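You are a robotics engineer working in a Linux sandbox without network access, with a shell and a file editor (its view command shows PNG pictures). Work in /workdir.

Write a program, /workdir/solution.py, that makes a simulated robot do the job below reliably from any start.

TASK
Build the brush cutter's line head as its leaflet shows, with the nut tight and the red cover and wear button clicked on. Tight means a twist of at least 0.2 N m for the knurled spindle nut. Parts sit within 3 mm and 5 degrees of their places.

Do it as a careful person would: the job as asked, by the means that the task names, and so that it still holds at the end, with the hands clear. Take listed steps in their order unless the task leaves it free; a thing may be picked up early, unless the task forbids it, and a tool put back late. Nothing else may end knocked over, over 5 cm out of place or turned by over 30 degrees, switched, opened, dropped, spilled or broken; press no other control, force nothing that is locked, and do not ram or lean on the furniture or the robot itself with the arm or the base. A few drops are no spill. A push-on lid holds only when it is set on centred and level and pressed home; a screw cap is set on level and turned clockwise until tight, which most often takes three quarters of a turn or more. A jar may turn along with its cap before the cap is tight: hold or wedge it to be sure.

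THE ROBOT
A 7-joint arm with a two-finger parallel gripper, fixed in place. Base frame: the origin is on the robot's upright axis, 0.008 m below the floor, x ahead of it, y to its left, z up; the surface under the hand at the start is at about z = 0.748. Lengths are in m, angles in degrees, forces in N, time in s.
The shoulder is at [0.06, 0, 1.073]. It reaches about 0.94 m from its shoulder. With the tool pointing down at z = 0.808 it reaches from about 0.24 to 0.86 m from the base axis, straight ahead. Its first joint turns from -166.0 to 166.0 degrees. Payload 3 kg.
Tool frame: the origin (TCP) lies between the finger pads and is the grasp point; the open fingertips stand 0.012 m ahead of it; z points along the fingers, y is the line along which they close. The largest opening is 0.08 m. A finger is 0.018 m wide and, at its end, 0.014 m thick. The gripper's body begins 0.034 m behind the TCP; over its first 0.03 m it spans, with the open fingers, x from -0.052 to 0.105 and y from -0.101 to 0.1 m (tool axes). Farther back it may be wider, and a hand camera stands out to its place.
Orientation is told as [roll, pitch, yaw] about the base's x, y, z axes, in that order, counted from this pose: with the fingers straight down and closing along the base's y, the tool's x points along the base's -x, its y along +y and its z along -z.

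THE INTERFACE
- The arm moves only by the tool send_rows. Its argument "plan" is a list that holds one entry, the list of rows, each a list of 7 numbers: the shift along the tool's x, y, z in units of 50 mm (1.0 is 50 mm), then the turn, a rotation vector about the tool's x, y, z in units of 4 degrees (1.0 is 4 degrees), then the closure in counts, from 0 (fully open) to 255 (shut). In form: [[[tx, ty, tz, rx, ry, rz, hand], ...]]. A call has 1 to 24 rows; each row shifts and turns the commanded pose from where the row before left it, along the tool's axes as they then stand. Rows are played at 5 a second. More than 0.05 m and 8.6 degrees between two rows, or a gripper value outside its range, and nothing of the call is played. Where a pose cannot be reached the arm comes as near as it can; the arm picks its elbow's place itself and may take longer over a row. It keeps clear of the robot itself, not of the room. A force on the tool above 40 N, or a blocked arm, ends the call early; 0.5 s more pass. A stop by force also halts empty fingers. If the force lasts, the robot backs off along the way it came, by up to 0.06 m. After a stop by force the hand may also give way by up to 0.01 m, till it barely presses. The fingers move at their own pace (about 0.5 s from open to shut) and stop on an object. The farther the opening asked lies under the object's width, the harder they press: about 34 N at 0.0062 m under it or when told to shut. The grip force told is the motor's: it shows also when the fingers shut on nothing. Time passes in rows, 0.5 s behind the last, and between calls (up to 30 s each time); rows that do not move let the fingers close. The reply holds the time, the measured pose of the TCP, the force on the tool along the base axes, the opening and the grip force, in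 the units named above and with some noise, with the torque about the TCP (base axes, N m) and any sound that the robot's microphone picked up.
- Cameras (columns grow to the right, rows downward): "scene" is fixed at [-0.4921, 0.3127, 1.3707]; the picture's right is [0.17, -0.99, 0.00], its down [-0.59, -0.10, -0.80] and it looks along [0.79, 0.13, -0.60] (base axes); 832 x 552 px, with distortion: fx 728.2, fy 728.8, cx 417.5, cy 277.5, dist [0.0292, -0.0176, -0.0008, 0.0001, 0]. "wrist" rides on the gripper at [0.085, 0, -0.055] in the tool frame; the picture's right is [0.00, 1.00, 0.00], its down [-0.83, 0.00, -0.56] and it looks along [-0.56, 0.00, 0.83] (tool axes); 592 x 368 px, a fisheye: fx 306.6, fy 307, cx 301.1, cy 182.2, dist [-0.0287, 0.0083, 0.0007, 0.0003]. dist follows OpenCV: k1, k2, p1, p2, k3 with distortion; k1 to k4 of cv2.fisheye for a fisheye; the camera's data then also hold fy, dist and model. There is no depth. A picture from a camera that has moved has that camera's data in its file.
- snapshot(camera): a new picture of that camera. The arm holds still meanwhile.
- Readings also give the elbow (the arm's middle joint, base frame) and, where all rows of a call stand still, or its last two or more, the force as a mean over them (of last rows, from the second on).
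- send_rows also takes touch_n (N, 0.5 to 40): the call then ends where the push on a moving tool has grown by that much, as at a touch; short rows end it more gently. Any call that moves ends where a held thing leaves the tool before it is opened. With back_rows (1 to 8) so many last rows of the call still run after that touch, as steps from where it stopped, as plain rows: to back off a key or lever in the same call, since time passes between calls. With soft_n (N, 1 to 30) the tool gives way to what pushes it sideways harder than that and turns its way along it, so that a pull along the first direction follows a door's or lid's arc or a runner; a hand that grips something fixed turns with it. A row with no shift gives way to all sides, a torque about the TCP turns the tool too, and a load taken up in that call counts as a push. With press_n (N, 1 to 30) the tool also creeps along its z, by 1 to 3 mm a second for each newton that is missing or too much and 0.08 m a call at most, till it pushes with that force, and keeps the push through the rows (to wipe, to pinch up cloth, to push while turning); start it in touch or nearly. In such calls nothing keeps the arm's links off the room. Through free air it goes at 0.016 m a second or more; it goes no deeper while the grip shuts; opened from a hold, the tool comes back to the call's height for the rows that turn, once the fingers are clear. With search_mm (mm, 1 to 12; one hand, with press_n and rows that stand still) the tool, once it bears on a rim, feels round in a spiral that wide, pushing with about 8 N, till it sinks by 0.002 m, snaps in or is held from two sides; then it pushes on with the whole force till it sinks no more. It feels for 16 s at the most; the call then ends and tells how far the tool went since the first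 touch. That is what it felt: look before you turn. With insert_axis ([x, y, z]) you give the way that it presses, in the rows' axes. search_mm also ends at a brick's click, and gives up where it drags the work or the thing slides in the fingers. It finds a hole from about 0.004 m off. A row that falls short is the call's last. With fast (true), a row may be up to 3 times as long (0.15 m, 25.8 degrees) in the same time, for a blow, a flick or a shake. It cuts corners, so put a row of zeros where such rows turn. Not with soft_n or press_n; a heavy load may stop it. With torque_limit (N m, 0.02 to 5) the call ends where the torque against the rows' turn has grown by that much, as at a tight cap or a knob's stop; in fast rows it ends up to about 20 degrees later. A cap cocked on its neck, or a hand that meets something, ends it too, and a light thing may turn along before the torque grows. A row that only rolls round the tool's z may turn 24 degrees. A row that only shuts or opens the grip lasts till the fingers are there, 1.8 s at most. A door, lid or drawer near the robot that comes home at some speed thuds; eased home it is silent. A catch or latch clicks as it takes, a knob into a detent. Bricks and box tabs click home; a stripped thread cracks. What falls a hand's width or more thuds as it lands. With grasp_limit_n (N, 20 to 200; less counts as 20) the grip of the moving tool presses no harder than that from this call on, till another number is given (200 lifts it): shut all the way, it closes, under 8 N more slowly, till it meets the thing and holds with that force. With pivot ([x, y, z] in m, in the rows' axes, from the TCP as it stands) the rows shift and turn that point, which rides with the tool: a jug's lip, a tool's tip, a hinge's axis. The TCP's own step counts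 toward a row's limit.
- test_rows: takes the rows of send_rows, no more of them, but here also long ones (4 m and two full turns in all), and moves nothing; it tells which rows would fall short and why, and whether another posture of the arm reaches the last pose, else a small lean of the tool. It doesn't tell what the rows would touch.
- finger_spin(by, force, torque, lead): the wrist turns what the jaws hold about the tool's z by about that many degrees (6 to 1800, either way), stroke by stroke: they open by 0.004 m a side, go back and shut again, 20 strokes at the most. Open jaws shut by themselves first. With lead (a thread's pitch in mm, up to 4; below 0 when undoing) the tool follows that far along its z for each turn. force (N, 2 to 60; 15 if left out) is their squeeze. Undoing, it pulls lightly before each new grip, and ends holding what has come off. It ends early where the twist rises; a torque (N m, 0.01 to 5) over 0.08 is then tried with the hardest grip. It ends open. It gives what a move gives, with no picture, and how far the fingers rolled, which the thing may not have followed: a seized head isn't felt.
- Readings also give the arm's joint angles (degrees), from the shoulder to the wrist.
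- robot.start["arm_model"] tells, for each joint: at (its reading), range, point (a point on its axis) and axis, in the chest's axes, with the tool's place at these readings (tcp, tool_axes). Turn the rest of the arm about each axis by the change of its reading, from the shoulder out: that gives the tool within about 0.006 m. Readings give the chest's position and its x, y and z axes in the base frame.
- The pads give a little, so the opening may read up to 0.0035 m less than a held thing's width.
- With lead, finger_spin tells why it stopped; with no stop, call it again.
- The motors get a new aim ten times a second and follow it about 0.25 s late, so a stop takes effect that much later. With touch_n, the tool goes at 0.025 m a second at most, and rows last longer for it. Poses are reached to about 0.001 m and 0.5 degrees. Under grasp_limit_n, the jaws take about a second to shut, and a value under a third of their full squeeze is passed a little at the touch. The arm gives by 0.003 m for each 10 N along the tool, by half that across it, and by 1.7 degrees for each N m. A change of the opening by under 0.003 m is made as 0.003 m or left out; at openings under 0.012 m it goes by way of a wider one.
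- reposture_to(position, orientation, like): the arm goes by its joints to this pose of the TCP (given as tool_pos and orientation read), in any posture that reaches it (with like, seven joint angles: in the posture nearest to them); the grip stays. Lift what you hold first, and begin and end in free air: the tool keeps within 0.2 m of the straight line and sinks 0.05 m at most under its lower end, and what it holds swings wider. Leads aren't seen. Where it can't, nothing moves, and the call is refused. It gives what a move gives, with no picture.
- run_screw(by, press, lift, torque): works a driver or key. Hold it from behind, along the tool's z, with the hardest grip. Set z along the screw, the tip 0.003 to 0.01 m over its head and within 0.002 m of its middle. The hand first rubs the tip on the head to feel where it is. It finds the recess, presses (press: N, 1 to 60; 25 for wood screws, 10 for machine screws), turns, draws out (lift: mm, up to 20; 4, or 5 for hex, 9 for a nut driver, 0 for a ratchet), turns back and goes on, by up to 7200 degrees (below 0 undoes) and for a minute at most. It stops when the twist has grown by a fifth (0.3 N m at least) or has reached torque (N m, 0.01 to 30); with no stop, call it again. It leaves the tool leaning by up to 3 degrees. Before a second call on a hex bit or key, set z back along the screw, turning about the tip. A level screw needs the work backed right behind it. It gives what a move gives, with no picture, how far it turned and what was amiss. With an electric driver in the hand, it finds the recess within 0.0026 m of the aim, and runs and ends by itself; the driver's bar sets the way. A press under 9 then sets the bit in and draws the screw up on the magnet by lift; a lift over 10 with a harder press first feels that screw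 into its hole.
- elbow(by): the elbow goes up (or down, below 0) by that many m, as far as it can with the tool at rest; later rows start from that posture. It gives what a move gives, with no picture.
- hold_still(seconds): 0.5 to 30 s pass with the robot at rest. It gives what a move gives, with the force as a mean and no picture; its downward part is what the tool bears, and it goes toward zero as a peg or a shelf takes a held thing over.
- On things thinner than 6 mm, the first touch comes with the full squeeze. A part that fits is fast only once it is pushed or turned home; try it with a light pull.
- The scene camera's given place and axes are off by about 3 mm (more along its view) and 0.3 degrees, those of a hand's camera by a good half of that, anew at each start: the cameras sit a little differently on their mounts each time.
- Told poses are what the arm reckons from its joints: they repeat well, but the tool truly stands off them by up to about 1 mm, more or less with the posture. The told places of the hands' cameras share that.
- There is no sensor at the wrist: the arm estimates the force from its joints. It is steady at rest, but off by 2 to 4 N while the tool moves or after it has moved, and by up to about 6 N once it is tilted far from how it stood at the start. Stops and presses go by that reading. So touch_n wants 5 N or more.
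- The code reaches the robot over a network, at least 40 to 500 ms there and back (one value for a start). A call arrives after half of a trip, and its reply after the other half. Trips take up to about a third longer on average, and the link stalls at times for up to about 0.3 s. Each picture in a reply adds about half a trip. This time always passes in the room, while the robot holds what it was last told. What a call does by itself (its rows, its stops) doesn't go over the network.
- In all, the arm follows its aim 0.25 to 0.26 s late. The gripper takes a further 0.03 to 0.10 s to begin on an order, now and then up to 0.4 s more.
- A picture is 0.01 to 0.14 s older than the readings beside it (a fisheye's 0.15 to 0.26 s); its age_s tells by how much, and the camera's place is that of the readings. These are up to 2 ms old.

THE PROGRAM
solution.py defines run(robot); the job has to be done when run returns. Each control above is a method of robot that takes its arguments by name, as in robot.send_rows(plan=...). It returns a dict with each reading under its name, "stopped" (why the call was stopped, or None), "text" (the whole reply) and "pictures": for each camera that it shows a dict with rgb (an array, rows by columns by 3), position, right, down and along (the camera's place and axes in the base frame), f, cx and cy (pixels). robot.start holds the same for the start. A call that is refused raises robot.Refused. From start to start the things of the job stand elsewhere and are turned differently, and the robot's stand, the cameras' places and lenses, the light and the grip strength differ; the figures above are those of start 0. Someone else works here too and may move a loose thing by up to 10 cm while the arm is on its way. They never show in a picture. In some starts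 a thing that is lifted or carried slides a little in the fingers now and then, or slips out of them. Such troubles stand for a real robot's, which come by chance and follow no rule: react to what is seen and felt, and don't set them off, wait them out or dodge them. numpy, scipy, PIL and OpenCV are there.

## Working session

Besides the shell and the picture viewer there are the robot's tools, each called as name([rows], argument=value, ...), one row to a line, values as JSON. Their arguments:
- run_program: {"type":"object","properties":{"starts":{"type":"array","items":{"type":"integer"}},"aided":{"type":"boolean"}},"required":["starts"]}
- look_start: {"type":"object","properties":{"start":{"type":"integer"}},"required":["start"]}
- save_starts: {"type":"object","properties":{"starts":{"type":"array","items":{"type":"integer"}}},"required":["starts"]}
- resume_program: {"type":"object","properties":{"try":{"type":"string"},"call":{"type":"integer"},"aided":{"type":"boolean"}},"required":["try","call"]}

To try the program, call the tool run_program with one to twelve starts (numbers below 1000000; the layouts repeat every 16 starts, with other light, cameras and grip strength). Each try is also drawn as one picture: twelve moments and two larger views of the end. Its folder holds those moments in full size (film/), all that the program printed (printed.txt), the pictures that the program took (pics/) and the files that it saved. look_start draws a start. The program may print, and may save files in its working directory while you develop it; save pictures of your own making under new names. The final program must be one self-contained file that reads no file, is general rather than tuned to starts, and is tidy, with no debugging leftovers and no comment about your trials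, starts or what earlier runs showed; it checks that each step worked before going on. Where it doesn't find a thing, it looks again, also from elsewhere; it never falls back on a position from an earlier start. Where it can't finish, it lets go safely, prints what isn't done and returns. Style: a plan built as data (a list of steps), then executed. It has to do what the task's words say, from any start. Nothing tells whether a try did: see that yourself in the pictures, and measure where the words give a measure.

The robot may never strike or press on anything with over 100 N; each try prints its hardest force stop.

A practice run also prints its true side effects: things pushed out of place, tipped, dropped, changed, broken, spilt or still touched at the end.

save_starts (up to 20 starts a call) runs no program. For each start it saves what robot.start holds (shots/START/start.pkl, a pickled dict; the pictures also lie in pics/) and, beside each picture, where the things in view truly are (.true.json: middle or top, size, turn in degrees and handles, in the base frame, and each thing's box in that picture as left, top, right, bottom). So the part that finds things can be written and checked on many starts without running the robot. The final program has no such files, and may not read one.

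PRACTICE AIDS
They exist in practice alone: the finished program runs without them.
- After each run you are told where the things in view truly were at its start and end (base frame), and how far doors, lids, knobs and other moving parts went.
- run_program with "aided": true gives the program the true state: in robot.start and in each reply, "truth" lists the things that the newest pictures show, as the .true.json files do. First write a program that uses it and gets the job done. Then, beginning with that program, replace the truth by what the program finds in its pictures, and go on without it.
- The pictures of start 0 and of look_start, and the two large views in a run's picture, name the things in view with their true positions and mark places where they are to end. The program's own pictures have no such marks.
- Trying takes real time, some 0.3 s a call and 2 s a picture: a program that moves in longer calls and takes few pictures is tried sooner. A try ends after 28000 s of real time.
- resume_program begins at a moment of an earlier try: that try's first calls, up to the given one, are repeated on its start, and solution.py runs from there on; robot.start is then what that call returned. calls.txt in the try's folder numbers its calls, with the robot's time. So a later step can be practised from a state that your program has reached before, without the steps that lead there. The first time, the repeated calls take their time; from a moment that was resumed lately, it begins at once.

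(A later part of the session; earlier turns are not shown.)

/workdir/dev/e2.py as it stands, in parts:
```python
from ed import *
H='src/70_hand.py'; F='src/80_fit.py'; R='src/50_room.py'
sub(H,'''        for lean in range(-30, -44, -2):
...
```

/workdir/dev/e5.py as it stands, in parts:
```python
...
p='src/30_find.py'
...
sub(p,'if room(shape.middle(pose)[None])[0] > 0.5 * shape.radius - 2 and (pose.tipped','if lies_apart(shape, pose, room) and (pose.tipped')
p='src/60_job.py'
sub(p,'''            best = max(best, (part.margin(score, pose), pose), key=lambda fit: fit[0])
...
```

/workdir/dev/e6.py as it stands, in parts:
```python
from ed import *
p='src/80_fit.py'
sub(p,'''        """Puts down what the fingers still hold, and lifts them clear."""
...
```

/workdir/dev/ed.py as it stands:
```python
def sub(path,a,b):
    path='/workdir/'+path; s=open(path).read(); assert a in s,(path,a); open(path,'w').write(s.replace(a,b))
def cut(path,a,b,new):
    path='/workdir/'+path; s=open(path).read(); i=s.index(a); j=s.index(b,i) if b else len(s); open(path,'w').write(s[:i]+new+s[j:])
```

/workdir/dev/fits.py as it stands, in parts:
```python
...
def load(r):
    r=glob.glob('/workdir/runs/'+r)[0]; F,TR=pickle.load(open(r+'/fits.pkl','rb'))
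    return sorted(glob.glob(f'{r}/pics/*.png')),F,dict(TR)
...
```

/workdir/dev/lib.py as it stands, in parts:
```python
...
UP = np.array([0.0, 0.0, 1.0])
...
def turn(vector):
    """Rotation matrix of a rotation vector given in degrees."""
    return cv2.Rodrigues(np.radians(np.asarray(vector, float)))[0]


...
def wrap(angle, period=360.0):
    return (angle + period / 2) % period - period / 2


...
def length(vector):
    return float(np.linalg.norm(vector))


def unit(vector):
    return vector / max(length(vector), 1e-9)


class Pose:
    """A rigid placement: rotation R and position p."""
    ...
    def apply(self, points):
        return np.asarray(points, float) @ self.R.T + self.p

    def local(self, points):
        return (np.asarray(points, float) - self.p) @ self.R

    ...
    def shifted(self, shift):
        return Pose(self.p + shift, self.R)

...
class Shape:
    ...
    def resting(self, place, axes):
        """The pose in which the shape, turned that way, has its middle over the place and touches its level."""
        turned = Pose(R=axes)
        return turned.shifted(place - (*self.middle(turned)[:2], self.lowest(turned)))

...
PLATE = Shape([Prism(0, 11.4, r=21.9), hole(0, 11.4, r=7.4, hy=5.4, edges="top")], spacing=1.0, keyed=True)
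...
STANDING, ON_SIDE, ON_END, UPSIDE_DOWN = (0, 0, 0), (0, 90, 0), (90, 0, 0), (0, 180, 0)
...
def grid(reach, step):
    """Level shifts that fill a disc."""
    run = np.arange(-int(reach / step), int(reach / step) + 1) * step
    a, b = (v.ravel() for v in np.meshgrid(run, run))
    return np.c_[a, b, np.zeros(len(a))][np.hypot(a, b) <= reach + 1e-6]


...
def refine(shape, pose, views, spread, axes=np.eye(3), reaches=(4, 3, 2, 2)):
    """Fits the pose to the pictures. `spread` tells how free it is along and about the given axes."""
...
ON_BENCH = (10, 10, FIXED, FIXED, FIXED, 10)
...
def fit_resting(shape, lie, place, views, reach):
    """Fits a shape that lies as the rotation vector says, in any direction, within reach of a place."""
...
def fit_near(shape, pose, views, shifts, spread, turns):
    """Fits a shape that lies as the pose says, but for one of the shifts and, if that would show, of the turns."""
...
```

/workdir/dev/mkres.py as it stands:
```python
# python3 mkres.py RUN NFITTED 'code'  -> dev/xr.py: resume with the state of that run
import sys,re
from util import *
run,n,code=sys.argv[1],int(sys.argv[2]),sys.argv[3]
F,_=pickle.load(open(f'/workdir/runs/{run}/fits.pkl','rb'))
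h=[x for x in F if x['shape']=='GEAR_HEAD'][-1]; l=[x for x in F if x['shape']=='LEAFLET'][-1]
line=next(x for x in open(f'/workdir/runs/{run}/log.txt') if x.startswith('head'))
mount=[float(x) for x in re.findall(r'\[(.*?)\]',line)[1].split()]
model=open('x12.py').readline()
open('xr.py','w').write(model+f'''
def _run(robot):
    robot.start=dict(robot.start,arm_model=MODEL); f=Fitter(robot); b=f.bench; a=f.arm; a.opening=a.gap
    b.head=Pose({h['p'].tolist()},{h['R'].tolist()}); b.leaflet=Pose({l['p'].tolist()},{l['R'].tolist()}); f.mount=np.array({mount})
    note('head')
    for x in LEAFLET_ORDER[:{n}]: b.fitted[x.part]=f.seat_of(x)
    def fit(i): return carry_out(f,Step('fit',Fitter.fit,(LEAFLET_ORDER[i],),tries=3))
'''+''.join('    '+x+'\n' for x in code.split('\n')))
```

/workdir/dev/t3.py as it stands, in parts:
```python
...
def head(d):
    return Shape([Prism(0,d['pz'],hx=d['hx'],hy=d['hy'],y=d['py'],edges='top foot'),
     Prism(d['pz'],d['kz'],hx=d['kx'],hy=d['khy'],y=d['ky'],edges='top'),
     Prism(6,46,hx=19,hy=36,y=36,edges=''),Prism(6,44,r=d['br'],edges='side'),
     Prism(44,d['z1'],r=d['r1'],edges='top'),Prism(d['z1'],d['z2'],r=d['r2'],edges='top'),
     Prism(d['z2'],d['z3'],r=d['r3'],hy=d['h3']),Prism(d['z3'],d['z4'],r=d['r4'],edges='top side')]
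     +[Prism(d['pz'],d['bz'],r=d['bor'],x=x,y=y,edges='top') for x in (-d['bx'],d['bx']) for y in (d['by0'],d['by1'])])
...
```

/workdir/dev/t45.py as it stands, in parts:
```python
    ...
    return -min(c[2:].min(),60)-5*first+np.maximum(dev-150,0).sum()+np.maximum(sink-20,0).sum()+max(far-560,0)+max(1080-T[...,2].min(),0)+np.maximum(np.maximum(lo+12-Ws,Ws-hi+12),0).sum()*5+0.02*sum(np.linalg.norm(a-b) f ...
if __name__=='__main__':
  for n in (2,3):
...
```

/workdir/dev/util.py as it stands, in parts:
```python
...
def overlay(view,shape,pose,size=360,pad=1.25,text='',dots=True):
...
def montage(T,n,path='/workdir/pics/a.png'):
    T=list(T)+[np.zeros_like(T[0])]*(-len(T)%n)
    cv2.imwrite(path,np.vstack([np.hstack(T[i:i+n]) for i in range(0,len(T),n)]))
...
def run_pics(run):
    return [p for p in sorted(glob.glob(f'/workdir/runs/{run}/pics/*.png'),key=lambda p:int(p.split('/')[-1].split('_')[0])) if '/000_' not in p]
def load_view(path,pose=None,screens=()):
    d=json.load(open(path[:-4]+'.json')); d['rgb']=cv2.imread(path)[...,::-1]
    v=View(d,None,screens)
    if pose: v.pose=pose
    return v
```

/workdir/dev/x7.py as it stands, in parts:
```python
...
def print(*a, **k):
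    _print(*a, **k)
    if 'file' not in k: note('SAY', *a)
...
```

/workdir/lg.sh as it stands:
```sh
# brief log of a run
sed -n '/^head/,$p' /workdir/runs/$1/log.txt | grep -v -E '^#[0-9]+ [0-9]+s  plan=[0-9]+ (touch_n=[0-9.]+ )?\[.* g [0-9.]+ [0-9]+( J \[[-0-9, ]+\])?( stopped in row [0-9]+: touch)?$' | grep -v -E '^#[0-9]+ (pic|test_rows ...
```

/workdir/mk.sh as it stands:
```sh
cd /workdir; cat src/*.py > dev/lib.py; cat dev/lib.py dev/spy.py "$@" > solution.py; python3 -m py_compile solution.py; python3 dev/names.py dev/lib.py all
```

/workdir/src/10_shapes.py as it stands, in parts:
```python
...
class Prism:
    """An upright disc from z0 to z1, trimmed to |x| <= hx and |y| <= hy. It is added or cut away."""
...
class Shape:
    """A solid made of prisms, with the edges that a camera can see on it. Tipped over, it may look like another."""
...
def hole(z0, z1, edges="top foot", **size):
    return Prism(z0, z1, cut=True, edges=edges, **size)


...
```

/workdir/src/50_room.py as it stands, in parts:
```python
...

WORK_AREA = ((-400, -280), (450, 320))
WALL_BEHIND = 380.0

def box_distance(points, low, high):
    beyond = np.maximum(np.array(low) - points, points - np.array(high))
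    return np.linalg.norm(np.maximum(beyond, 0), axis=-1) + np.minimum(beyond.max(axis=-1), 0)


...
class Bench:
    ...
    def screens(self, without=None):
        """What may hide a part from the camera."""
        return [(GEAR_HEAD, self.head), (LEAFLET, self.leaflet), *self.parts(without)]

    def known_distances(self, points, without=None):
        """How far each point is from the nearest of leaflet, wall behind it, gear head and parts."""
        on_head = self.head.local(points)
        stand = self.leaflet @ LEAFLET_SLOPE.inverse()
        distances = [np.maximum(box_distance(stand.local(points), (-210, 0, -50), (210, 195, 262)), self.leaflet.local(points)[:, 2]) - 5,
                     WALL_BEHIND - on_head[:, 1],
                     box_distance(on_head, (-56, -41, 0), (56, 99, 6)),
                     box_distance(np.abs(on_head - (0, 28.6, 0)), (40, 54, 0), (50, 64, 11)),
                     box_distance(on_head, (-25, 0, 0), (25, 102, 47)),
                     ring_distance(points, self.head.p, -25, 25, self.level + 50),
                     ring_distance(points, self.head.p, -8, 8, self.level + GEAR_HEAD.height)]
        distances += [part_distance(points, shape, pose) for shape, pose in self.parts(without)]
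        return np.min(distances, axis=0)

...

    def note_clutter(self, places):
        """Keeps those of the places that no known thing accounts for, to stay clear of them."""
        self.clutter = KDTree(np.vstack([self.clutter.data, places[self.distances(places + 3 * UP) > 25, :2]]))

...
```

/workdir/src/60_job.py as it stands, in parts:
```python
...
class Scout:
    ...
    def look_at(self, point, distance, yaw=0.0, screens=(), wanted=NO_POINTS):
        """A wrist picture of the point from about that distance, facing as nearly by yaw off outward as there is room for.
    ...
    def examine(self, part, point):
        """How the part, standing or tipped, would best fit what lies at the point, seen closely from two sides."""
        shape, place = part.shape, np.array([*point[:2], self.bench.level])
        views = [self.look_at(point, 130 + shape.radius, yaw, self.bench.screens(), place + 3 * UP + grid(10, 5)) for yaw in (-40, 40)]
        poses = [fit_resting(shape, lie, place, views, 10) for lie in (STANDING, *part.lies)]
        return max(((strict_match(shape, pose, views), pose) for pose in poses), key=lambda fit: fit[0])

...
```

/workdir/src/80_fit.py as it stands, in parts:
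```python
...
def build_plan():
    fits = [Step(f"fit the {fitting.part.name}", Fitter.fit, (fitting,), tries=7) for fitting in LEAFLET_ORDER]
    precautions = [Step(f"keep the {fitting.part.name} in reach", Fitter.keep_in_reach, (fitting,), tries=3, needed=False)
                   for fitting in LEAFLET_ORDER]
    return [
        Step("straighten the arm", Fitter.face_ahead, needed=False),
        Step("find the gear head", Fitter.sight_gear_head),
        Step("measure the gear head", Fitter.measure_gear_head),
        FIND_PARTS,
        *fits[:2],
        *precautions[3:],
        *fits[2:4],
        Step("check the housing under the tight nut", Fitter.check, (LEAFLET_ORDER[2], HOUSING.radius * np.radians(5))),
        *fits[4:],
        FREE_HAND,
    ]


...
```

```bash
kill -- -$(cat /tmp/bash_jobs.1000/15e70564cb1b/pid); cd /workdir/dev && python3 - <<'E'
from ed import *
sub('src/50_room.py','''WORK_AREA = ((-400, -280), (450, 320))
''','''WORK_AREA = ((-420, -280), (450, 355))
BASE_PLATE = ((-56, -41, -6), (56, 99, 6))
''')
sub('src/50_room.py','box_distance(on_head, (-56, -41, 0), (56, 99, 6)),','box_distance(on_head, *BASE_PLATE),')
sub('src/50_room.py','''    def note_clutter(self, places):''','''    def sunk(self, shape, pose):
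        """How deep the shape would be in the gear head's base plate."""
        rims = self.head.local(pose.apply(shape.rims))
        return np.max((BASE_PLATE[1][2] - rims[:, 2]) * (box_distance(rims, *BASE_PLATE) < 0))

    def propped(self, shape, pose):
        """How a shape that reaches over the base plate's edge leans on it."""
        middle = self.head.local(shape.middle(pose)) * (1, 1, 0)
        hinge = self.head.R @ unit(np.cross(UP, middle - np.clip(middle, *BASE_PLATE)))
        leant = [shape.resting(self.head.apply(middle), turn(lean * hinge) @ pose.R) for lean in range(20)]
        return min((pose.shifted(self.sunk(shape, pose) * UP) for pose in leant), key=lambda pose: shape.middle(pose)[2])

    def note_clutter(self, places):''')
sub('src/60_job.py','''        shape, place = part.shape, np.array([*point[:2], self.bench.level])
        views = [self.look_at(point, 130 + shape.radius, yaw, self.bench.screens(), place + 3 * UP + grid(10, 5)) for yaw in (-40, 40)]
        poses = [fit_resting(shape, lie, place, views, 10) for lie in (STANDING, *part.lies)]
''','''        bench, shape, place = self.bench, part.shape, np.array([*point[:2], self.bench.level])
        views = [self.look_at(point, 130 + shape.radius, yaw, bench.screens(), place + 3 * UP + grid(10, 5)) for yaw in (-40, 40)]
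        poses = [fit_resting(shape, lie, place, views, 10) for lie in (STANDING, *part.lies)]
        propped = [bench.propped(shape, pose) for pose in poses if bench.sunk(shape, pose) > 0]
        poses += [fit_near(shape, pose, views, grid(6, 0.5), ON_BENCH, (0,))[1] for pose in propped]
''')
sub('src/60_job.py','How the part, standing or tipped, would','How the part, standing, tipped or propped, would')
E
cd ..; grep -n -B3 "SEARCH second eyelet" runs/080_start141867/log.txt | head -4 | cut -c1-100; sed -n '/^#434 /,/^#440 /p' runs/080_start469641/log.txt | cut -c1-80; sh mk.sh dev/x7.py; cd dev;  python3 mkres.py 080_start469641 7 'for p,xy in ((BUMP_KNOB,(267,466)),(SPOOL_COVER,(570,571)),(WEAR_BUTTON,(492,415))): b.loose[p]=Pose.upright((*xy,b.level))
b.last_seen[LINE_SPOOL]=b.head.apply((83,-20,60)); fit(7)' && cd .. && sh mk.sh dev/x7.py dev/xr.py
```

```text
174-#147 339s  plan=19 touch_n=5 [98.4, 589.5, 757.0] [0.0, -12.0, 67.9] F [-0.7, -2.0, 3.0] Tz 0.11
175-#148 340s  plan=1 [98.4, 589.5, 757.0] [0.0, -12.0, 67.9] F [-0.6, -1.9, 2.7] Tz 0.11 g 32.5 0 J
176-#149 341s  plan=3 [98.5, 589.7, 786.7] [0.0, -12.0, 67.9] F [-0.3, 1.1, 2.2] Tz -0.25 g 32.5 0 J
177:SEARCH second eyelet
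#434 847s  plan=5 [375.4, 553.9, 813.3] [-0.1, 48.0, -5.0] F [-0.7, -1.2, 3.6] T
SAY Trying to fit the line spool: it slipped out of the fingers.
#435 848s  plan=2 [375.5, 553.9, 813.3] [-0.1, 48.1, -4.9] F [-0.8, -0.9, 3.6] T
#436 849s  plan=1 [375.5, 553.9, 813.3] [-0.1, 48.1, -4.9] F [-0.7, -0.9, 3.6] T
#437 850s  plan=4 [374.8, 554.0, 857.7] [-0.1, 48.0, -4.9] F [-2.1, -1.7, 2.4] T
#438 856s  plan=19 [71.9, 644.8, 917.1] [0.0, -0.1, 89.2] F [-1.9, -0.7, 1.3] Tz
#439 pic 90
#440 858s  plan=9 [58.6, 405.3, 917.0] [0.0, 0.1, 90.1] F [-0.6, -0.2, 0.5] Tz -
unused local seat in press_home
unused local seat in press_home
```

resume_program(try="080_start469641", call=437, aided=true)

```text
start 469641: the program ran to its end; ended at 1032 s after 86 calls; force stops 0; side effects: none; picture: runs/081_start469641/film.png
truly, at the start (base frame, m): grass cup middle [0.393, 0.398, 0.738], turned -129.0 degrees; drive plate middle [0.092, 0.62, 0.738], turned -52.0 degrees; spool housing middle [0.091, 0.477, 0.75], turned -35.0 degrees; line eyelet middle [-0.008, 0.409, 0.741], turned -35.0 degrees; line eyelet middle [0.115, 0.765, 0.741], turned 153.0 degrees; bump spring middle [0.202, 0.464, 0.742], turned -48.0 degrees; wound line spool middle [0.431, 0.525, 0.751], turned 154.0 degrees; bump knob middle [0.267, 0.466, 0.746], turned -81.0 degrees; knurled spindle nut middle [0.192, 0.533, 0.743], turned 87.0 degrees; spool cover middle [0.57, 0.571, 0.742], turned 168.0 degrees; wear button middle [0.492, 0.415, 0.739], turned 62.0 degrees; line head leaflet middle [0.389, 0.817, 0.864], turned -6.0 degrees
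truly, at the end (base frame, m): spool housing middle [0.295, 0.578, 0.815], turned -6.0 degrees; line eyelet middle [0.251, 0.583, 0.822], turned -6.0 degrees; line eyelet middle [0.338, 0.574, 0.822], turned 174.0 degrees; bump spring middle [0.294, 0.577, 0.827], turned 9.0 degrees; wound line spool middle [0.445, 0.56, 0.751], turned -45.0 degrees; bump knob middle [0.267, 0.466, 0.746], turned -81.0 degrees; knurled spindle nut middle [0.295, 0.578, 0.812], turned 91.0 degrees; spool cover middle [0.57, 0.571, 0.742], turned 168.0 degrees; wear button middle [0.492, 0.415, 0.739], turned 62.0 degrees; line head leaflet middle [0.389, 0.817, 0.864], turned -6.0 degrees; base gasket middle [0.697, 0.433, 0.748], turned -3.0 degrees; cylinder head middle [0.72, 0.562, 0.746], turned -3.0 degrees; copper head gasket middle [0.787, 0.428, 0.747], turned -3.0 degrees; cylinder barrel middle [0.824, 0.553, 0.756], turned -3.0 degrees
Trying to fit: it slipped out of the fingers.
Trying to fit: it slipped out of the fingers.
Trying to fit: the fingers did not get hold of it.
```

```bash
cd /workdir && cut -c1-210 runs/081_start469641/log.txt | sed 's/ J \[[-0-9, ]*\]//; s/ F \[[-0-9., ]*\] Tz [-0-9.]*//' | grep -v -E "pic [0-9]+$|test_rows" | sed -n '5,100p' | cut -c1-150
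```

```text
#5 863s  plan=13 [343.5, 495.9, 900.3] [0.1, -0.2, 60.4] g 5.9 0
#7 870s  plan=7 [350.4, 551.0, 862.8] [0.2, 0.3, 36.1] g 5.9 0
#9 875s  plan=16 [377.3, 563.4, 829.7] [0.2, 0.1, 131.1] g 5.9 0
EXAMINE line spool 5 [79. -6. 19.] 0.65 tilt 6
TAKE line spool [77. -2.  4.] tilt 6 lean -12 twist -47 w 36 cost 17
#12 885s  plan=20 [375.7, 569.9, 833.6] [2.6, 17.7, 14.1] g 51.0 0
#14 887s  plan=2 [376.0, 570.2, 833.5] [2.7, 17.6, 18.3] g 51.0 0
#15 892s  plan=19 touch_n=8 [376.7, 570.8, 777.9] [2.7, 17.6, 18.3] g 51.0 0
#16 893s  plan=1 [376.6, 570.8, 778.0] [2.6, 17.3, 18.2] g 34.2 37
  bias 7 0.18 [ 0.15  1.05 -1.94  0.   -0.01  0.  ] true [ 0.6  0.3 -1.8] 10
#19 897s  plan=9 [452.4, 509.6, 817.6] [-0.1, 11.9, 53.0] g 34.2 37
#20 899s  plan=8 touch_n=6 [452.2, 510.4, 788.1] [-0.1, 11.9, 53.0] g 34.2 37
#21 903s  plan=19 touch_n=5 [452.6, 510.7, 775.1] [-0.1, 11.8, 53.0] g 34.2 37 stopped in row 16: touch
#22 904s  plan=1 [451.5, 510.1, 775.0] [-0.1, 11.8, 53.0] g 50.4 0
#23 906s  plan=3 [451.4, 510.2, 805.1] [-0.1, 11.8, 53.0] g 50.4 0
TAKE line spool [160. -60.   0.] tilt 0 lean 0 twist 1 w 36 cost 0
#25 908s  plan=5 [450.5, 507.9, 828.3] [-0.1, -0.1, 53.4] g 50.4 0
#27 909s  plan=2 [451.4, 510.0, 828.2] [-0.1, 0.0, 53.5] g 50.4 0
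#28 914s  plan=19 touch_n=8 [451.8, 509.8, 773.5] [-0.2, 0.0, 53.5] g 50.4 0
#29 916s  plan=1 [451.7, 509.7, 773.5] [-0.2, 0.0, 53.5] g 34.2 37
  bias 9 0.66 [-0.57  0.55  0.06 -0.   -0.21 -0.  ] true [-0.   0.  -0.6] 0
#31 918s  plan=5 [451.5, 509.9, 817.4] [-0.1, 0.0, 53.5] g 34.2 37
#32 920s  plan=6 [398.5, 547.5, 817.4] [-0.3, 0.1, 65.3] g 0.0 27 stopped in row 6: the held thing left the tool; the commanded pose is now the measur
SAY Trying to fit: it slipped out of the fingers.
#33 921s  plan=2 [398.4, 547.5, 817.4] [-0.2, 0.1, 65.2] g 0.0 26
#34 922s  plan=1 [398.5, 547.5, 817.4] [-0.2, 0.1, 65.2] g 5.9 0
#35 924s  plan=4 [398.5, 547.7, 862.7] [-0.2, 0.0, 65.2] g 5.9 0
SEARCH line spool
#36 927s  plan=14 [333.8, 561.3, 900.1] [0.0, -0.1, -11.8] g 5.9 0
#38 933s  plan=22 [440.1, 495.9, 899.8] [-0.1, 0.1, 128.3] g 5.9 0
#40 937s  plan=13 [364.4, 491.7, 900.0] [0.0, -0.1, 58.5] g 5.9 0
#42 944s  plan=10 [409.7, 527.9, 829.2] [0.0, -0.1, 15.9] g 5.9 0
#44 948s  plan=14 [415.0, 524.2, 829.8] [0.1, -0.2, 96.0] g 5.9 0
EXAMINE line spool 14 [123. -41.  19.] 0.75 tilt 0
TAKE line spool [123. -41.   0.] tilt 0 lean 0 twist -36 w 36 cost 4
#47 954s  plan=14 [415.2, 529.8, 828.2] [-0.3, 0.0, 20.0] g 51.0 0
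#49 956s  plan=2 [415.2, 529.7, 828.1] [-0.3, 0.0, 20.0] g 51.0 0
#50 960s  plan=19 touch_n=8 [415.4, 530.6, 773.2] [-0.3, 0.0, 20.0] g 51.0 0
#51 962s  plan=1 [415.3, 530.3, 772.8] [0.0, 0.1, 20.0] g 34.7 36
  bias 16 0.61 [-0.48  0.54  0.16  0.    0.02  0.  ] true [-0.  -0.2 -0.6] 0
#53 964s  plan=5 [415.1, 530.1, 816.5] [0.0, 0.1, 20.0] g 34.7 37
#54 966s  plan=7 [393.2, 552.9, 816.7] [-0.2, 0.1, 66.7] g 0.0 29 stopped in row 7: the held thing left the tool; the commanded pose is now the measu
SAY Trying to fit: it slipped out of the fingers.
#55 968s  plan=2 [393.7, 552.6, 816.5] [-0.2, 0.2, 66.6] g 0.0 29
#56 969s  plan=1 [393.6, 552.6, 816.5] [-0.2, 0.2, 66.6] g 5.9 0
#57 971s  plan=4 [393.4, 552.6, 861.0] [-0.2, 0.2, 66.6] g 5.9 0
#58 974s  plan=12 [71.6, 645.1, 917.2] [0.0, -0.1, 88.8] g 5.9 0
#60 977s  plan=9 [59.6, 405.0, 916.7] [0.1, 0.1, 90.1] g 5.9 0
#62 980s  plan=8 [252.2, 379.7, 917.1] [-0.1, 0.0, 63.3] g 5.9 0
#64 983s  plan=8 [451.0, 381.0, 916.9] [0.3, 0.1, 44.2] g 5.9 0
#66 987s  plan=8 [472.0, 561.8, 916.8] [0.0, -0.2, 53.7] g 5.9 0
#68 990s  plan=8 [273.1, 585.9, 916.9] [0.0, -0.1, 70.0] g 5.9 0
#70 998s  plan=11 [376.3, 540.1, 829.8] [-0.2, 0.0, 19.6] g 5.9 0
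#72 1002s  plan=14 [382.7, 536.7, 829.8] [-0.2, -0.1, 99.2] g 5.9 0
EXAMINE line spool 24 [ 89. -30.  19.] 0.75 tilt 0
#74 1010s  plan=16 [488.3, 413.8, 805.5] [0.1, 0.0, 4.1] g 5.9 0
#76 1014s  plan=14 [486.5, 416.5, 806.2] [-0.3, 0.0, 84.0] g 5.9 0
EXAMINE wear button 26 [ 201. -153.    7.] 0.75 tilt 0
TAKE line spool [ 89. -30.   0.] tilt 0 lean 0 twist -99 w 36 cost 36
#79 1020s  plan=20 [381.8, 542.5, 828.5] [-0.2, 0.3, -40.1] g 51.2 0
#81 1022s  plan=2 [381.8, 542.5, 828.5] [-0.2, 0.3, -40.0] g 51.2 0
#82 1027s  plan=19 touch_n=8 [381.6, 542.6, 772.7] [-0.2, 0.3, -40.1] g 51.2 0
#83 1028s  plan=1 [381.3, 542.6, 772.9] [0.1, -0.3, -40.0] g 0.0 29
SAY Trying to fit: the fingers did not get hold of it.
#84 1029s  plan=2 [381.4, 542.6, 772.9] [0.1, -0.3, -40.1] g 0.0 29
#85 1030s  plan=1 [381.4, 542.6, 772.9] [0.1, -0.3, -40.1] g 5.9 0
#86 1032s  plan=4 [381.4, 542.5, 817.9] [0.1, -0.3, -40.1] g 5.9 0
```

```bash
cd /workdir/dev; python3 - <<'E'
from ed import *
sub('src/80_fit.py','(fitting,), tries=7)','(fitting,), tries=10)')
E
cd ..; sh mk.sh dev/x7.py; cd dev; python3 mkres.py 080_start141867 2 'f.survey(); note([(p.name,b.head.local(q.p).round()) for p,q in b.loose.items()]); note(b.head.local(np.c_[b.clutter.data,b.clutter.data[:,0]*0])[::25,:2].round().tolist())
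for i in (4,5): carry_out(f,Step("keep",Fitter.keep_in_reach,(LEAFLET_ORDER[i],),tries=3))' && cd .. && sh mk.sh dev/x7.py dev/xr.py
```

```text
unused local seat in press_home
unused local seat in press_home
```

resume_program(try="080_start141867", call=149, aided=true)

```text
start 141867: the program ran to its end; ended at 527 s after 49 calls; force stops 0; side effects: none; picture: runs/082_start141867/film.png
truly, at the start (base frame, m): grass cup middle [0.126, 0.637, 0.745], turned -66.0 degrees; drive plate middle [-0.015, 0.721, 0.745], turned -175.0 degrees; spool housing middle [0.093, 0.477, 0.757], turned -26.0 degrees; line eyelet middle [0.239, 0.461, 0.749], turned -93.0 degrees; line eyelet middle [0.044, 0.771, 0.749], turned 128.0 degrees; bump spring middle [0.37, 0.498, 0.75], turned -51.0 degrees; wound line spool middle [0.452, 0.627, 0.758], turned 119.0 degrees; bump knob middle [0.405, 0.39, 0.753], turned -128.0 degrees; knurled spindle nut middle [0.083, 0.38, 0.75], turned 27.0 degrees; spool cover middle [0.525, 0.5, 0.749], turned -173.0 degrees; wear button middle [0.325, 0.409, 0.747], turned 124.0 degrees; base gasket middle [0.668, 0.41, 0.755], turned 0.0 degrees
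truly, at the end (base frame, m): grass cup middle [0.258, 0.529, 0.795], turned -106.0 degrees; drive plate middle [0.258, 0.529, 0.798], turned -180.0 degrees; spool housing middle [0.093, 0.477, 0.757], turned -26.0 degrees; line eyelet middle [0.098, 0.591, 0.749], turned -112.0 degrees; line eyelet middle [0.02, 0.86, 0.749], turned 129.0 degrees; bump spring middle [0.37, 0.498, 0.75], turned -51.0 degrees; wound line spool middle [0.452, 0.627, 0.758], turned 119.0 degrees; bump knob middle [0.405, 0.39, 0.753], turned -128.0 degrees; knurled spindle nut middle [0.083, 0.38, 0.75], turned 27.0 degrees; spool cover middle [0.525, 0.5, 0.749], turned -173.0 degrees; wear button middle [0.325, 0.409, 0.747], turned 124.0 degrees; line head leaflet middle [0.295, 0.808, 0.872], turned -2.0 degrees
Trying to keep: the fingers cannot get at it.
Trying to keep: the fingers cannot get at it.
Trying to keep: the fingers cannot get at it.
```

```bash
cd /workdir && sh lg.sh 082_start141867 | cut -c1-420 | head -40
```

```text
head
EXAMINE first eyelet 8 [-160.   59.    9.] 0.61 tilt 0
EXAMINE second eyelet 10 [-237.  328.    9.] 0.53 tilt 0
[('spool cover', array([266., -30.,  -0.])), ('spool housing', array([-164.,  -54.,    0.])), ('line spool', array([194.,  97.,  -0.])), ('bump knob', array([ 148., -139.,   -0.])), ('spindle nut', array([-174., -150.,   -0.])), ('wear button', array([  67., -121.,   -0.])), ('bump spring', array([112., -31.,   0.])), ('first eyelet', array([-160.,   60.,   -0.])), ('second eyelet', array([-239.,  329.,   -0.]))]
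[[327.0, -235.0], [402.0, -235.0], [378.0, -232.0], [324.0, -229.0], [399.0, -229.0], [348.0, -226.0], [423.0, -226.0], [399.0, -154.0], [441.0, -151.0], [438.0, -148.0], [432.0, -145.0], [423.0, -142.0], [411.0, -139.0], [399.0, -136.0], [384.0, -133.0], [369.0, -130.0], [444.0, -130.0], [426.0, -127.0], [408.0, -124.0], [390.0, -121.0], [372.0, -118.0], [447.0, -118.0], [429.0, -115.0], [411.0, -112.0], [393.0, -10
SAY Trying to keep: the fingers cannot get at it.
SAY Trying to keep: the fingers cannot get at it.
EXAMINE first eyelet 18 [-159.   59.    9.] 0.58 tilt 0
EXAMINE second eyelet 20 [-237.  328.    9.] 0.56 tilt 0
SAY Trying to keep: the fingers cannot get at it.
```

View /workdir/runs/082_start141867/film.png

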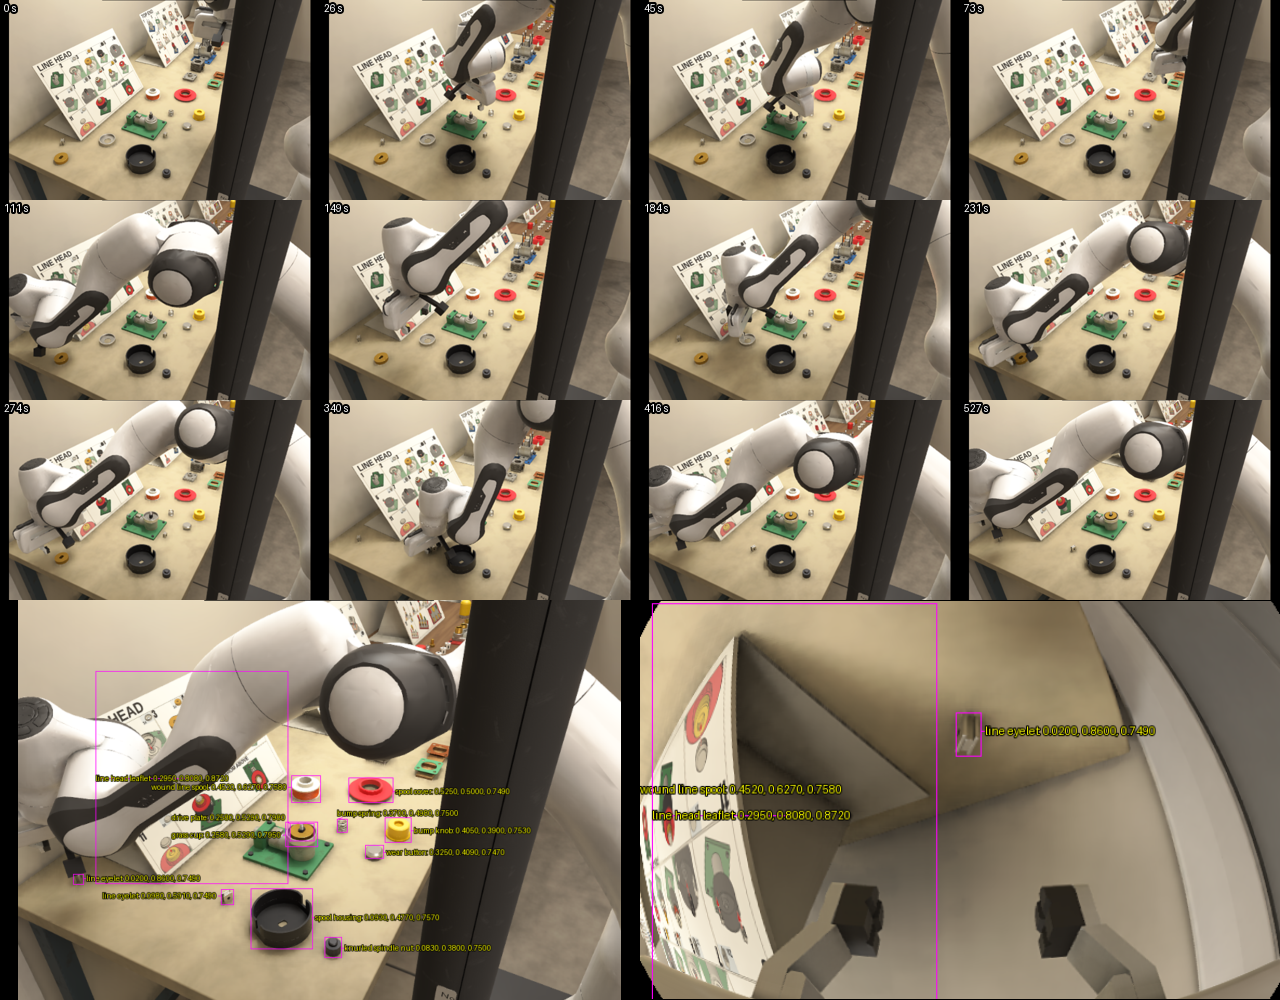

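```bash
cd /workdir && sh lg.sh 080_start411553 | sed -n '/INSPECT bump spring/,/INSPECT line spool/p' | cut -c1-150 | awk '/over/{printf "%s%s%s%s ", $2,$3,$4","$5,""; next}{print}'; sh lg.sh 080_start469641 | sed -n '/TAKE drive plate/,/INSPECT drive plate/p' | cut -c1-150 | awk '/over/{printf "%s%s%s%s ", $2,$3,$4","$5,""; next}{print}'; sed -n '/TAKE line spool/,/INSPECT line spool/p' runs/080_start411553/log.txt | sed -n '10,22p' | cut -c1-170 | sed 's/ J \[[-0-9, ]*\]//'
```

```text
INSPECT bump spring 0.71 [0.31 0.29 0.23] -0.0 true (array([-0.1,  0.8,  1.9]), 0)
TAKE line spool [173. -42.   0.] tilt 0 lean 0 twist -4 w 36 cost 0
  bias 69 0.69 [-0.31 -0.46 -0.09  0.   -0.04 -0.  ] true [-1.  -0.2 -1.2] 0
  slip 70 0.65 [ 0.43  0.22 -0.2  -0.    0.22 -0.  ] true [-1.1  0.2 -0.9] 0
4.8[0.020.4,] 4.5[0.240.6,] 4.6[0.090.42], 4.6[0.460.21], 4.6[-0.820.14], 4.6[-0.31-1.07], 4.5[0.57,-0.41] 4.5[-0.810.23], 4.4[0.490.18], 4.5[-0.09-0.23], 4.7[0.020.76], 4.3[0.74,-0.61] 4.5[0.230.67], 4.5[0.83,-0. 4.3[-0.930.21], 4.4[-0.350.46], 4.4[-0.95-0.43], 5.0[0.410.92], 4.4[0.14,-0.35] 4.1[0.810.25], 4.7[-0.090.93], 4.4[-0.610.5,] 4.5[0.60.6], 4.3[0.55,-0.34] 4.2[-0.47-0.85], 4.1[-0.920.09], 4.1[-0.95-0.48], 4.4[0.480.93], 4.2[0.780.35], 4.4[-0.10.74], 4.3[-0.530.67], 4.0[0.41,-0.78] 4.2[-0.290.56], 4.1[-0.22-0.79], 3.9[0.66,-0.37] 4.3[0.590.77], 3.7[-0.680.31], 4.2[0.950.46], 4.0[-0.82-0.31], 3.9[-0.930.26], SAY Trying to fit the line spool: it does not go down on its seat.
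TAKE line spool [-160.   60.    0.] tilt 0 lean 0 twist -2 w 36 cost 0
  bias 72 0.71 [ 0.19  0.12 -0.16 -0.    0.1  -0.  ] true [-0.1 -0.2 -1.2] 0
  slip 73 0.65 [ 0.11  0.07 -0.31  0.   -0.   -0.  ] true [-0.5  0.3 -1. ] 0
-0.4[-0.090.45], INSPECT line spool 0.81 [-0.29  0.17 -0.05] -0.1 true (array([-0.1,  0.8,  0.2]), 0)
TAKE drive plate [-205.   30.    0.] tilt 0 lean 0 twist -73 w 44 cost 8
  bias 30 0.95 [-0.45  0.39  0.39 -0.    0.11 -0.  ] true [ 0.5  0.3 -0.6] 0
  slip 31 0.87 [ 0.26  0.12 -0.41 -0.   -0.07  0.  ] true [ 1.  -0.1 -0.4] 0
13.5[0.620.55], 13.8[0.010.39], 13.6[0.320.54], 12.3[-0.140.28], 11.9[-0.040.28], 11.9[-0.070.12], 11.8[0.010.1,] 11.8[0.010.1,] 11.9[-0.11-0.07], 11.9[-0.11-0.03], 12.0[-0.19-0.11], 11.9[-0.2-0.13], 11.9[-0.12-0.09], 11.8[-0.18-0.35], 11.9[-0.14-0.31], 4.6[0.420.08], INSPECT drive plate 0.87 [-0.53 -0.34  1.3 ] 6.0 true (array([ 0.1, -0.3,  0.6]), 0)
#322 578s  plan=7 [571.2, 211.6, 823.5] [0.2, -0.2, 27.9] F [0.7, 0.8, -0.1] Tz 0.05 g 34.3 38
#323 580s  plan=9 [497.4, 278.3, 901.0] [0.4, 0.1, 28.3] F [-0.1, 0.3, 0.0] Tz 0.03 g 34.3 38
#324 pic 70
  slip 70 0.65 [ 0.43  0.22 -0.2  -0.    0.22 -0.  ] true [-1.1  0.2 -0.9] 0
#325 582s  plan=2 [496.6, 278.7, 890.6] [0.0, -0.3, 28.3] F [0.3, 0.4, 1.3] Tz 0.24 g 34.3 38
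#326 584s  plan=7 touch_n=6.0 [496.5, 278.4, 879.9] [0.0, -0.3, 28.3] F [-0.7, 0.3, 1.2] Tz 0.2 g 34.3 38
#327 588s  plan=24 touch_n=6.0 [496.9, 278.7, 853.5] [0.0, -0.3, 28.3] F [-1.0, -0.3, 0.7] Tz 0.1 g 34.1 36 stopped in row 20: touch
  over 4.8 [0.02 0.4 ]
#328 589s  plan=2 [496.8, 278.6, 854.6] [0.0, -0.3, 28.3] F [-0.8, -0.2, -0.6] Tz 0.06 g 34.1 37
#329 590s  plan=7 touch_n=6.0 [497.2, 278.7, 853.2] [0.0, -0.3, 28.3] F [-1.1, -0.4, 0.4] Tz 0.07 g 34.1 37 stopped in row 3: touch
  over 4.5 [0.24 0.6 ]
#330 592s  plan=2 [496.5, 278.5, 855.1] [0.0, -0.3, 28.3] F [-0.5, 0.1, -1.6] Tz 0.07 g 34.1 37
#331 593s  plan=7 touch_n=6.0 [497.0, 278.6, 853.3] [0.1, -0.3, 28.3] F [-0.8, -0.1, 0.4] Tz 0.12 g 34.1 37 stopped in row 4: touch
```

```bash
cd /workdir/dev && cat > t64.py <<'E'
from util import *
import re
for r in sorted(sum((glob.glob('/workdir/runs/%s*'%b) for b in sys.argv[1:]),[])):
    F,T=pickle.load(open(r+'/fits.pkl','rb')); T=dict(T); P=run_pics(r.split('/')[-1]); o=[]
    for f in F:
        if f['shape']=='PLATE' and f['who'] in('fit_near','slip_in') and len(f['views'])==1:
            k,vp,vR=f['views'][0]; t=[x for x in T[k] if x['name']=='drive plate']
            if not t: continue
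            ty=[v for kk,v in t[0].items() if kk in('yaw','turn','turned')][0]; p=Pose(f['p'],f['R'])
            s='%s%.0f'%(f['who'][0],wrap(p.yaw-ty,180))
            if f['who']=='slip_in':
                v=load_view(P[k-1],Pose(vp,vR)); q=fit_near(PLATE,p,[v],grid(.6,.3),ON_BENCH,range(-8,9,2))[1]; s+='(%.0f)'%wrap(q.yaw-ty,180)
            o.append(s)
    print(r[-6:],*o[-3:],end=' | ')
E
python3 t64.py 067 068 069 073 080
```

```text
110118 f1 s1(-5) s1(-5) | t16953 f2 s2(-7) s2(-3) | 194126 f-0 s-0(1) s-1(1) | 230459 f-1 s-1(-1) s-1(-0) | 264648 f-1 s-1(-1) s-1(2) | 296269 f1 s1(2) s1(2) | 393040 f1 s1(3) s1(-3) | 431180 f0 s0(-1) s1(1) | 573365 f0 s0(-1) s0(1) | 605015 f1 s1(-1) s0(-3) | 769898 f-0 s-0(-1) s-1(2) | 912799 f2 s2(-1) s2(0) | 136058 f-0 s-0(-2) s0(-1) | 141867 f-0 s-0(-3) s1(-2) | 148710 f-1 s-1(-2) s-1(-1) | 170546 f-0 s-0(1) s-0(-2) | 411553 f-1 s-1(0) s-1(-1) | 469641 f-2 s-2(-2) s2(1) | 650648 f-1 s-1(1) s-1(2) | 651143 f-2 s-2(-2) s-2(0) | t78629 f0 s0(0) s0(3) | 802131 f-0 s-0(-2) s-1(-2) | 806112 f-0 s-0(1) s-1(2) | 839060 f0 s0(-1) s1(-3) | 177106 f-5 s-5(-1) s-5(1) | 177764 f0 s0(0) s1(-2) | 211751 f-0 s-0(1) s0(1) | 222831 f1 s1(-2) s1(-1) | 229137 f1 s1(2) s0(-0) | 332086 f-0 s-0(2) s0(2) | rt5068 f-0 s-0(-1) s1(1) | t78629 f-0 s-0(-3) s-0(-1) | 814368 f-1 s-1(4) s2(1) | rt8782 f-0 s-0(0) s-0(-1) | 916941 f1 s1(-0) s0(-1) | 917987 f-1 s-1(-3) s-1(2) | 209647 f1 s1(-4) s1(-2) | 217932 f-0 s-0(-2) s-1(-2) | 405025 f1 s1(2) s1(1) | 921881 f-0 s-0(-1) s0(1) | art107 f-0 s-0(-4) s-0(-2) | 141867 f-0 s-0(-0) s-0(-1) | 148710 f-2 s-2(-1) s2(-2) | 177764 f-0 s-0(1) s0(2) | 209647 f2 s2(2) s2(1) | 217932 f-3 s-3(0) s-3(-2) | 296269 f1 s1(-1) s2(1) | 405025 f1 s1(-2) s0(-0) | 411553 f0 s0(1) s-1(0) | 469641 f-6 s-6(1) s-6(-2) | 802131 f-1 s-1(-1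) s-1(-2) | 816857 f-2 s-2(-1) s-2(-1) | 
```

```bash
cd /workdir/dev && python3 t60.py 080 | tr '\n' ';'; cat > t65.py <<'E'
from util import *
I=[]
for r in ('069_start177106','080_start469641','080_start217932','067_start110118'):
    F,T=pickle.load(open('/workdir/runs/'+r+'/fits.pkl','rb')); P=run_pics(r)
    fs=[f for f in F if f['shape']=='PLATE' and f['who'] in('fit_near','slip_in') and len(f['views'])==1][-3:]
    for j,f in enumerate(fs):
        k,vp,vR=f['views'][0]; v=load_view(P[k-1],Pose(vp,vR)); p=Pose(f['p'],f['R'])
        if j==0: I.append(overlay(v,PLATE,p,300,.6))
        I.append(overlay(v,PLATE,p,300,.6,dots=False))
montage(I,4)
E
python3 t65.py
```

```text
080_start107 plate [0, -1] housing [0];_start141867 plate [0] housing [-1];_start148710 plate [-2] housing [1];_start177764 plate [0] housing [1];_start209647 plate [-2, -1] housing [0];_start217932 plate [3, 2] housing [0];_start296269 plate [-2, 0] housing [0];_start405025 plate [0] housing [1, 0];_start411553 plate [1, 0] housing [0];_start469641 plate [6, 4, 2] housing [0, -2];_start802131 plate [1, 0, -1, 0] housing [1];_start816857 plate [2] housing [1, 2];
```

View /workdir/pics/a.png

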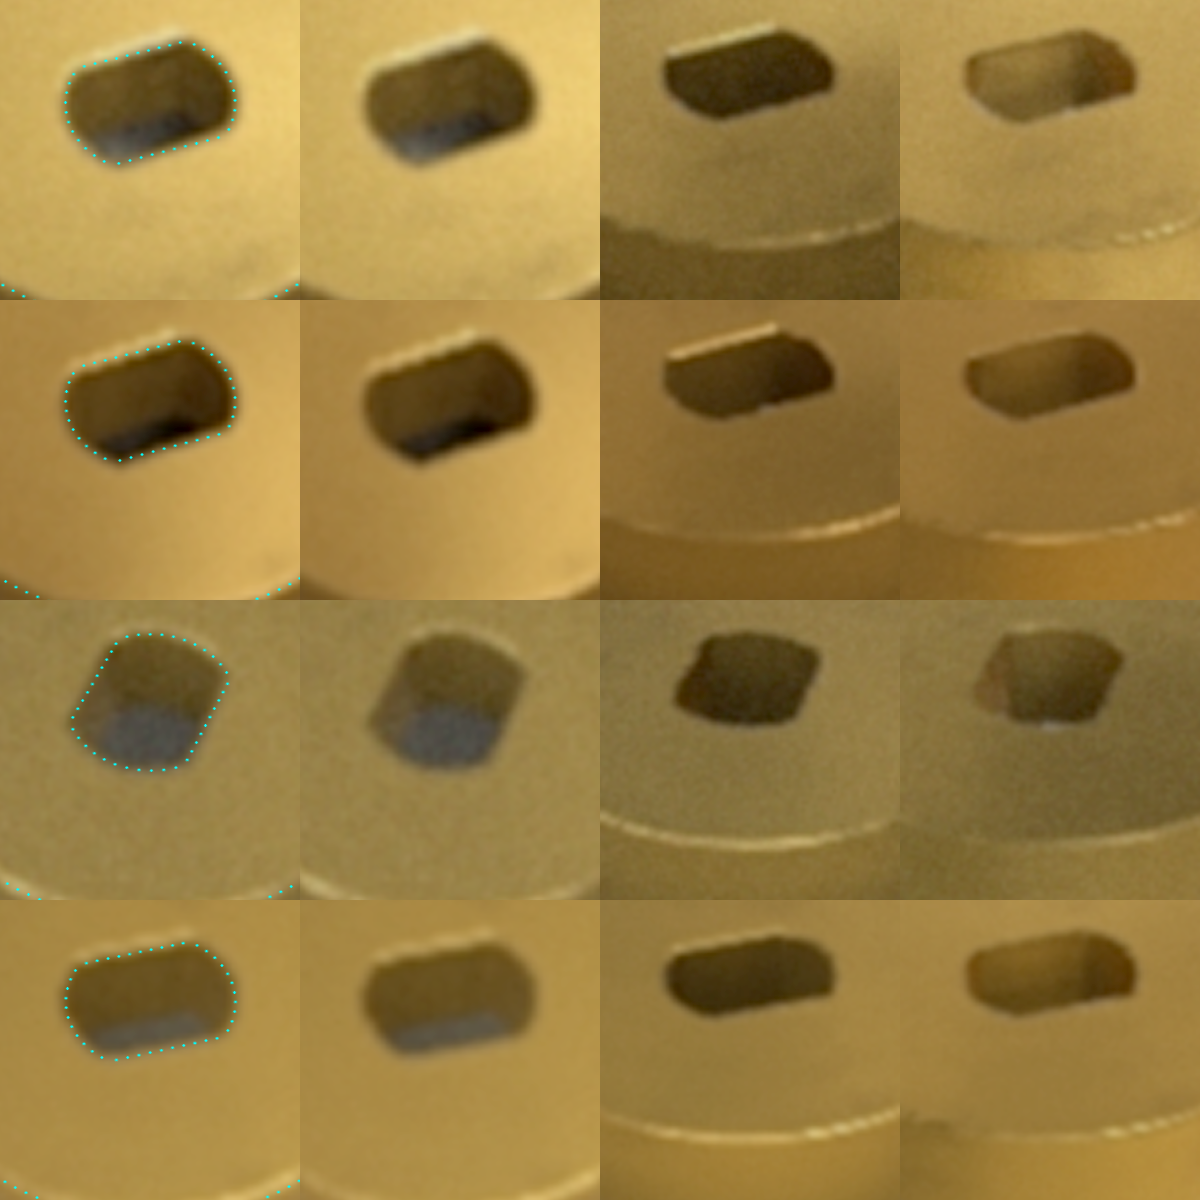

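```bash
cd /workdir/dev && cat > t66.py <<'E'
from util import *
import os
def data(shape,name):
    D=[]
    for r in sorted(sum((glob.glob('/workdir/runs/%s*'%b) for b in ('047','048','055','067','068','069','073','080')),[])):
        if not os.path.exists(r+'/fits.pkl'): continue
        F,T=pickle.load(open(r+'/fits.pkl','rb')); T=dict(T); P=run_pics(r.split('/')[-1])
        for f,g in zip(F,F[1:]):
            if f['shape']==shape and f['who']=='fit_near' and g['who']=='slip_in':
                k,vp,vR=f['views'][0]; t=[x for x in T[k] or [] if x['name']==name and length(1000*np.array(x['centre'][:2])-f['p'][:2])<5]
                if t and Pose(R=f['R']).tilt<3: D.append((load_view(P[k-1],Pose(vp,vR)),Pose(f['p'],f['R']),[v for kk,v in t[0].items() if kk in('yaw','turn','turned')][0]))
    return D
def rep(n,D,fn):
    e=np.array([wrap(fn(v,p).yaw-ty,180) for v,p,ty in D]); print(n,len(e),'mean %.2f sd %.2f'%(e.mean(),e.std()),np.sort(e)[[0,1,2,-3,-2,-1]].round(1),flush=True)
if __name__=='__main__':
  D=data('PLATE','drive plate')
  rep('now',D,lambda v,p:p)
  rep('more',D,lambda v,p:refine(PLATE,p,[v],ON_BENCH,reaches=(4,)*4+(3,)*4))
  for r,hy in ((7.4,5.4),(7.6,5.6),(7.8,5.7),(7.6,5.3)):
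    H=Shape([Prism(0,11.4,r=21.9,edges=''),hole(0,11.4,r=r,hy=hy,edges='top')],spacing=.5,keyed=True)
    rep(f'hole {r} {hy}',D,lambda v,p:refine(H,p,[v],ON_BENCH))
    H=Shape([Prism(0,11.4,r=21.9),hole(0,11.4,r=r,hy=hy,edges='top')],spacing=1,keyed=True)
    rep(f'all {r} {hy}',D,lambda v,p:refine(H,p,[v],ON_BENCH))
  rep('housing',data('HOUSING','spool housing'),lambda v,p:p)
E
timeout 550 python3 t66.py; sed -n 1,50p ../src/10_shapes.py
```

```text
now 94 mean -0.39 sd 1.38 [-5.8 -4.8 -4.6  2.   2.3  3.9]
more 94 mean -0.47 sd 1.09 [-4.2 -4.1 -3.4  1.7  1.8  2.3]
hole 7.4 5.4 94 mean -0.37 sd 1.15 [-4.5 -3.  -2.2  2.1  2.7  3.7]
all 7.4 5.4 94 mean -0.47 sd 1.81 [-7.4 -7.2 -6.9  2.8  3.3  5. ]
hole 7.6 5.6 94 mean -0.42 sd 1.51 [-4.1 -3.3 -2.9  2.1  2.3  4.8]
all 7.6 5.6 94 mean -0.16 sd 3.31 [-11.5 -11.  -10.7   7.5   8.2   8.9]
hole 7.8 5.7 94 mean -0.40 sd 2.05 [-14.3  -3.4  -2.9   2.6   2.7   4. ]
all 7.8 5.7 94 mean 0.28 sd 4.84 [-14.4 -13.5 -12.2   9.6  10.8  11.3]
hole 7.6 5.3 94 mean -0.40 sd 1.09 [-3.3 -2.6 -2.   1.9  1.9  4.9]
all 7.6 5.3 94 mean -0.55 sd 1.28 [-5.2 -4.5 -4.5  1.6  1.9  2.9]
housing 89 mean -0.21 sd 0.37 [-1.4 -1.1 -1.1  0.4  0.4  0.5]
# ---------------------------------------------------------------- shapes

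@dataclass
class Prism:
    """An upright disc from z0 to z1, trimmed to |x| <= hx and |y| <= hy. It is added or cut away."""
    z0: float
    z1: float
    r: float = 999.0
    hx: float = 999.0
    hy: float = 999.0
    x: float = 0.0
    y: float = 0.0
    taper: float = 0.0
    cut: bool = False
    edges: str = "top foot side"

    def radius(self, z):
        return self.r - self.taper * (z - self.z0) / (self.z1 - self.z0)

    def holds(self, q):
        x, y, z = q[..., 0] - self.x, q[..., 1] - self.y, q[..., 2]
        return ((z >= self.z0) & (z <= self.z1) & (np.abs(x) <= self.hx) & (np.abs(y) <= self.hy)
                & (x * x + y * y <= self.radius(z) ** 2))

    def outline(self, z, spacing):
        """Points and tangents of the cross section at height z."""
        r = self.radius(z)
        a = np.linspace(0, 2 * np.pi, 4 * int(max(4, np.pi * r / 2 / spacing)), endpoint=False)
        points, tangents = [np.c_[r * np.cos(a), r * np.sin(a)]], [np.c_[-np.sin(a), np.cos(a)]]
        for across, along, axis in ((self.hx, self.hy, np.array([0.0, 1.0])), (self.hy, self.hx, np.array([1.0, 0.0]))):
            if across < r:
                reach = min(along, np.sqrt(r * r - across * across)) - 0.6
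                run = np.linspace(-reach, reach, int(2 * reach / spacing) + 2)
                for side in (-across, across):
                    points.append(run[:, None] * axis + side * axis[::-1])
                    tangents.append(np.tile(axis, (len(run), 1)))
        points, tangents = np.vstack(points), np.vstack(tangents)
        keep = (np.abs(points) <= (self.hx, self.hy)).all(axis=1)
        count = keep.sum()
        return np.c_[points[keep] + (self.x, self.y), np.full(count, z)], np.c_[tangents[keep], np.zeros(count)]

    def uprights(self, eye, spacing):
        """Points on the upright edges seen from eye: a box's corners or a cylinder's flanks."""
        if self.r > np.hypot(self.hx, self.hy):
            feet = np.array([(sx * self.hx, sy * self.hy) for sx in (-1, 1) for sy in (-1, 1)])
        else:
            sight = eye[:2] - (self.x, self.y)
            if self.taper or length(sight) < 1.1 * self.r:
                return NO_POINTS
            a = np.arctan2(sight[1], sight[0]) + np.arccos(self.r / length(sight)) * np.array([-1, 1])
```

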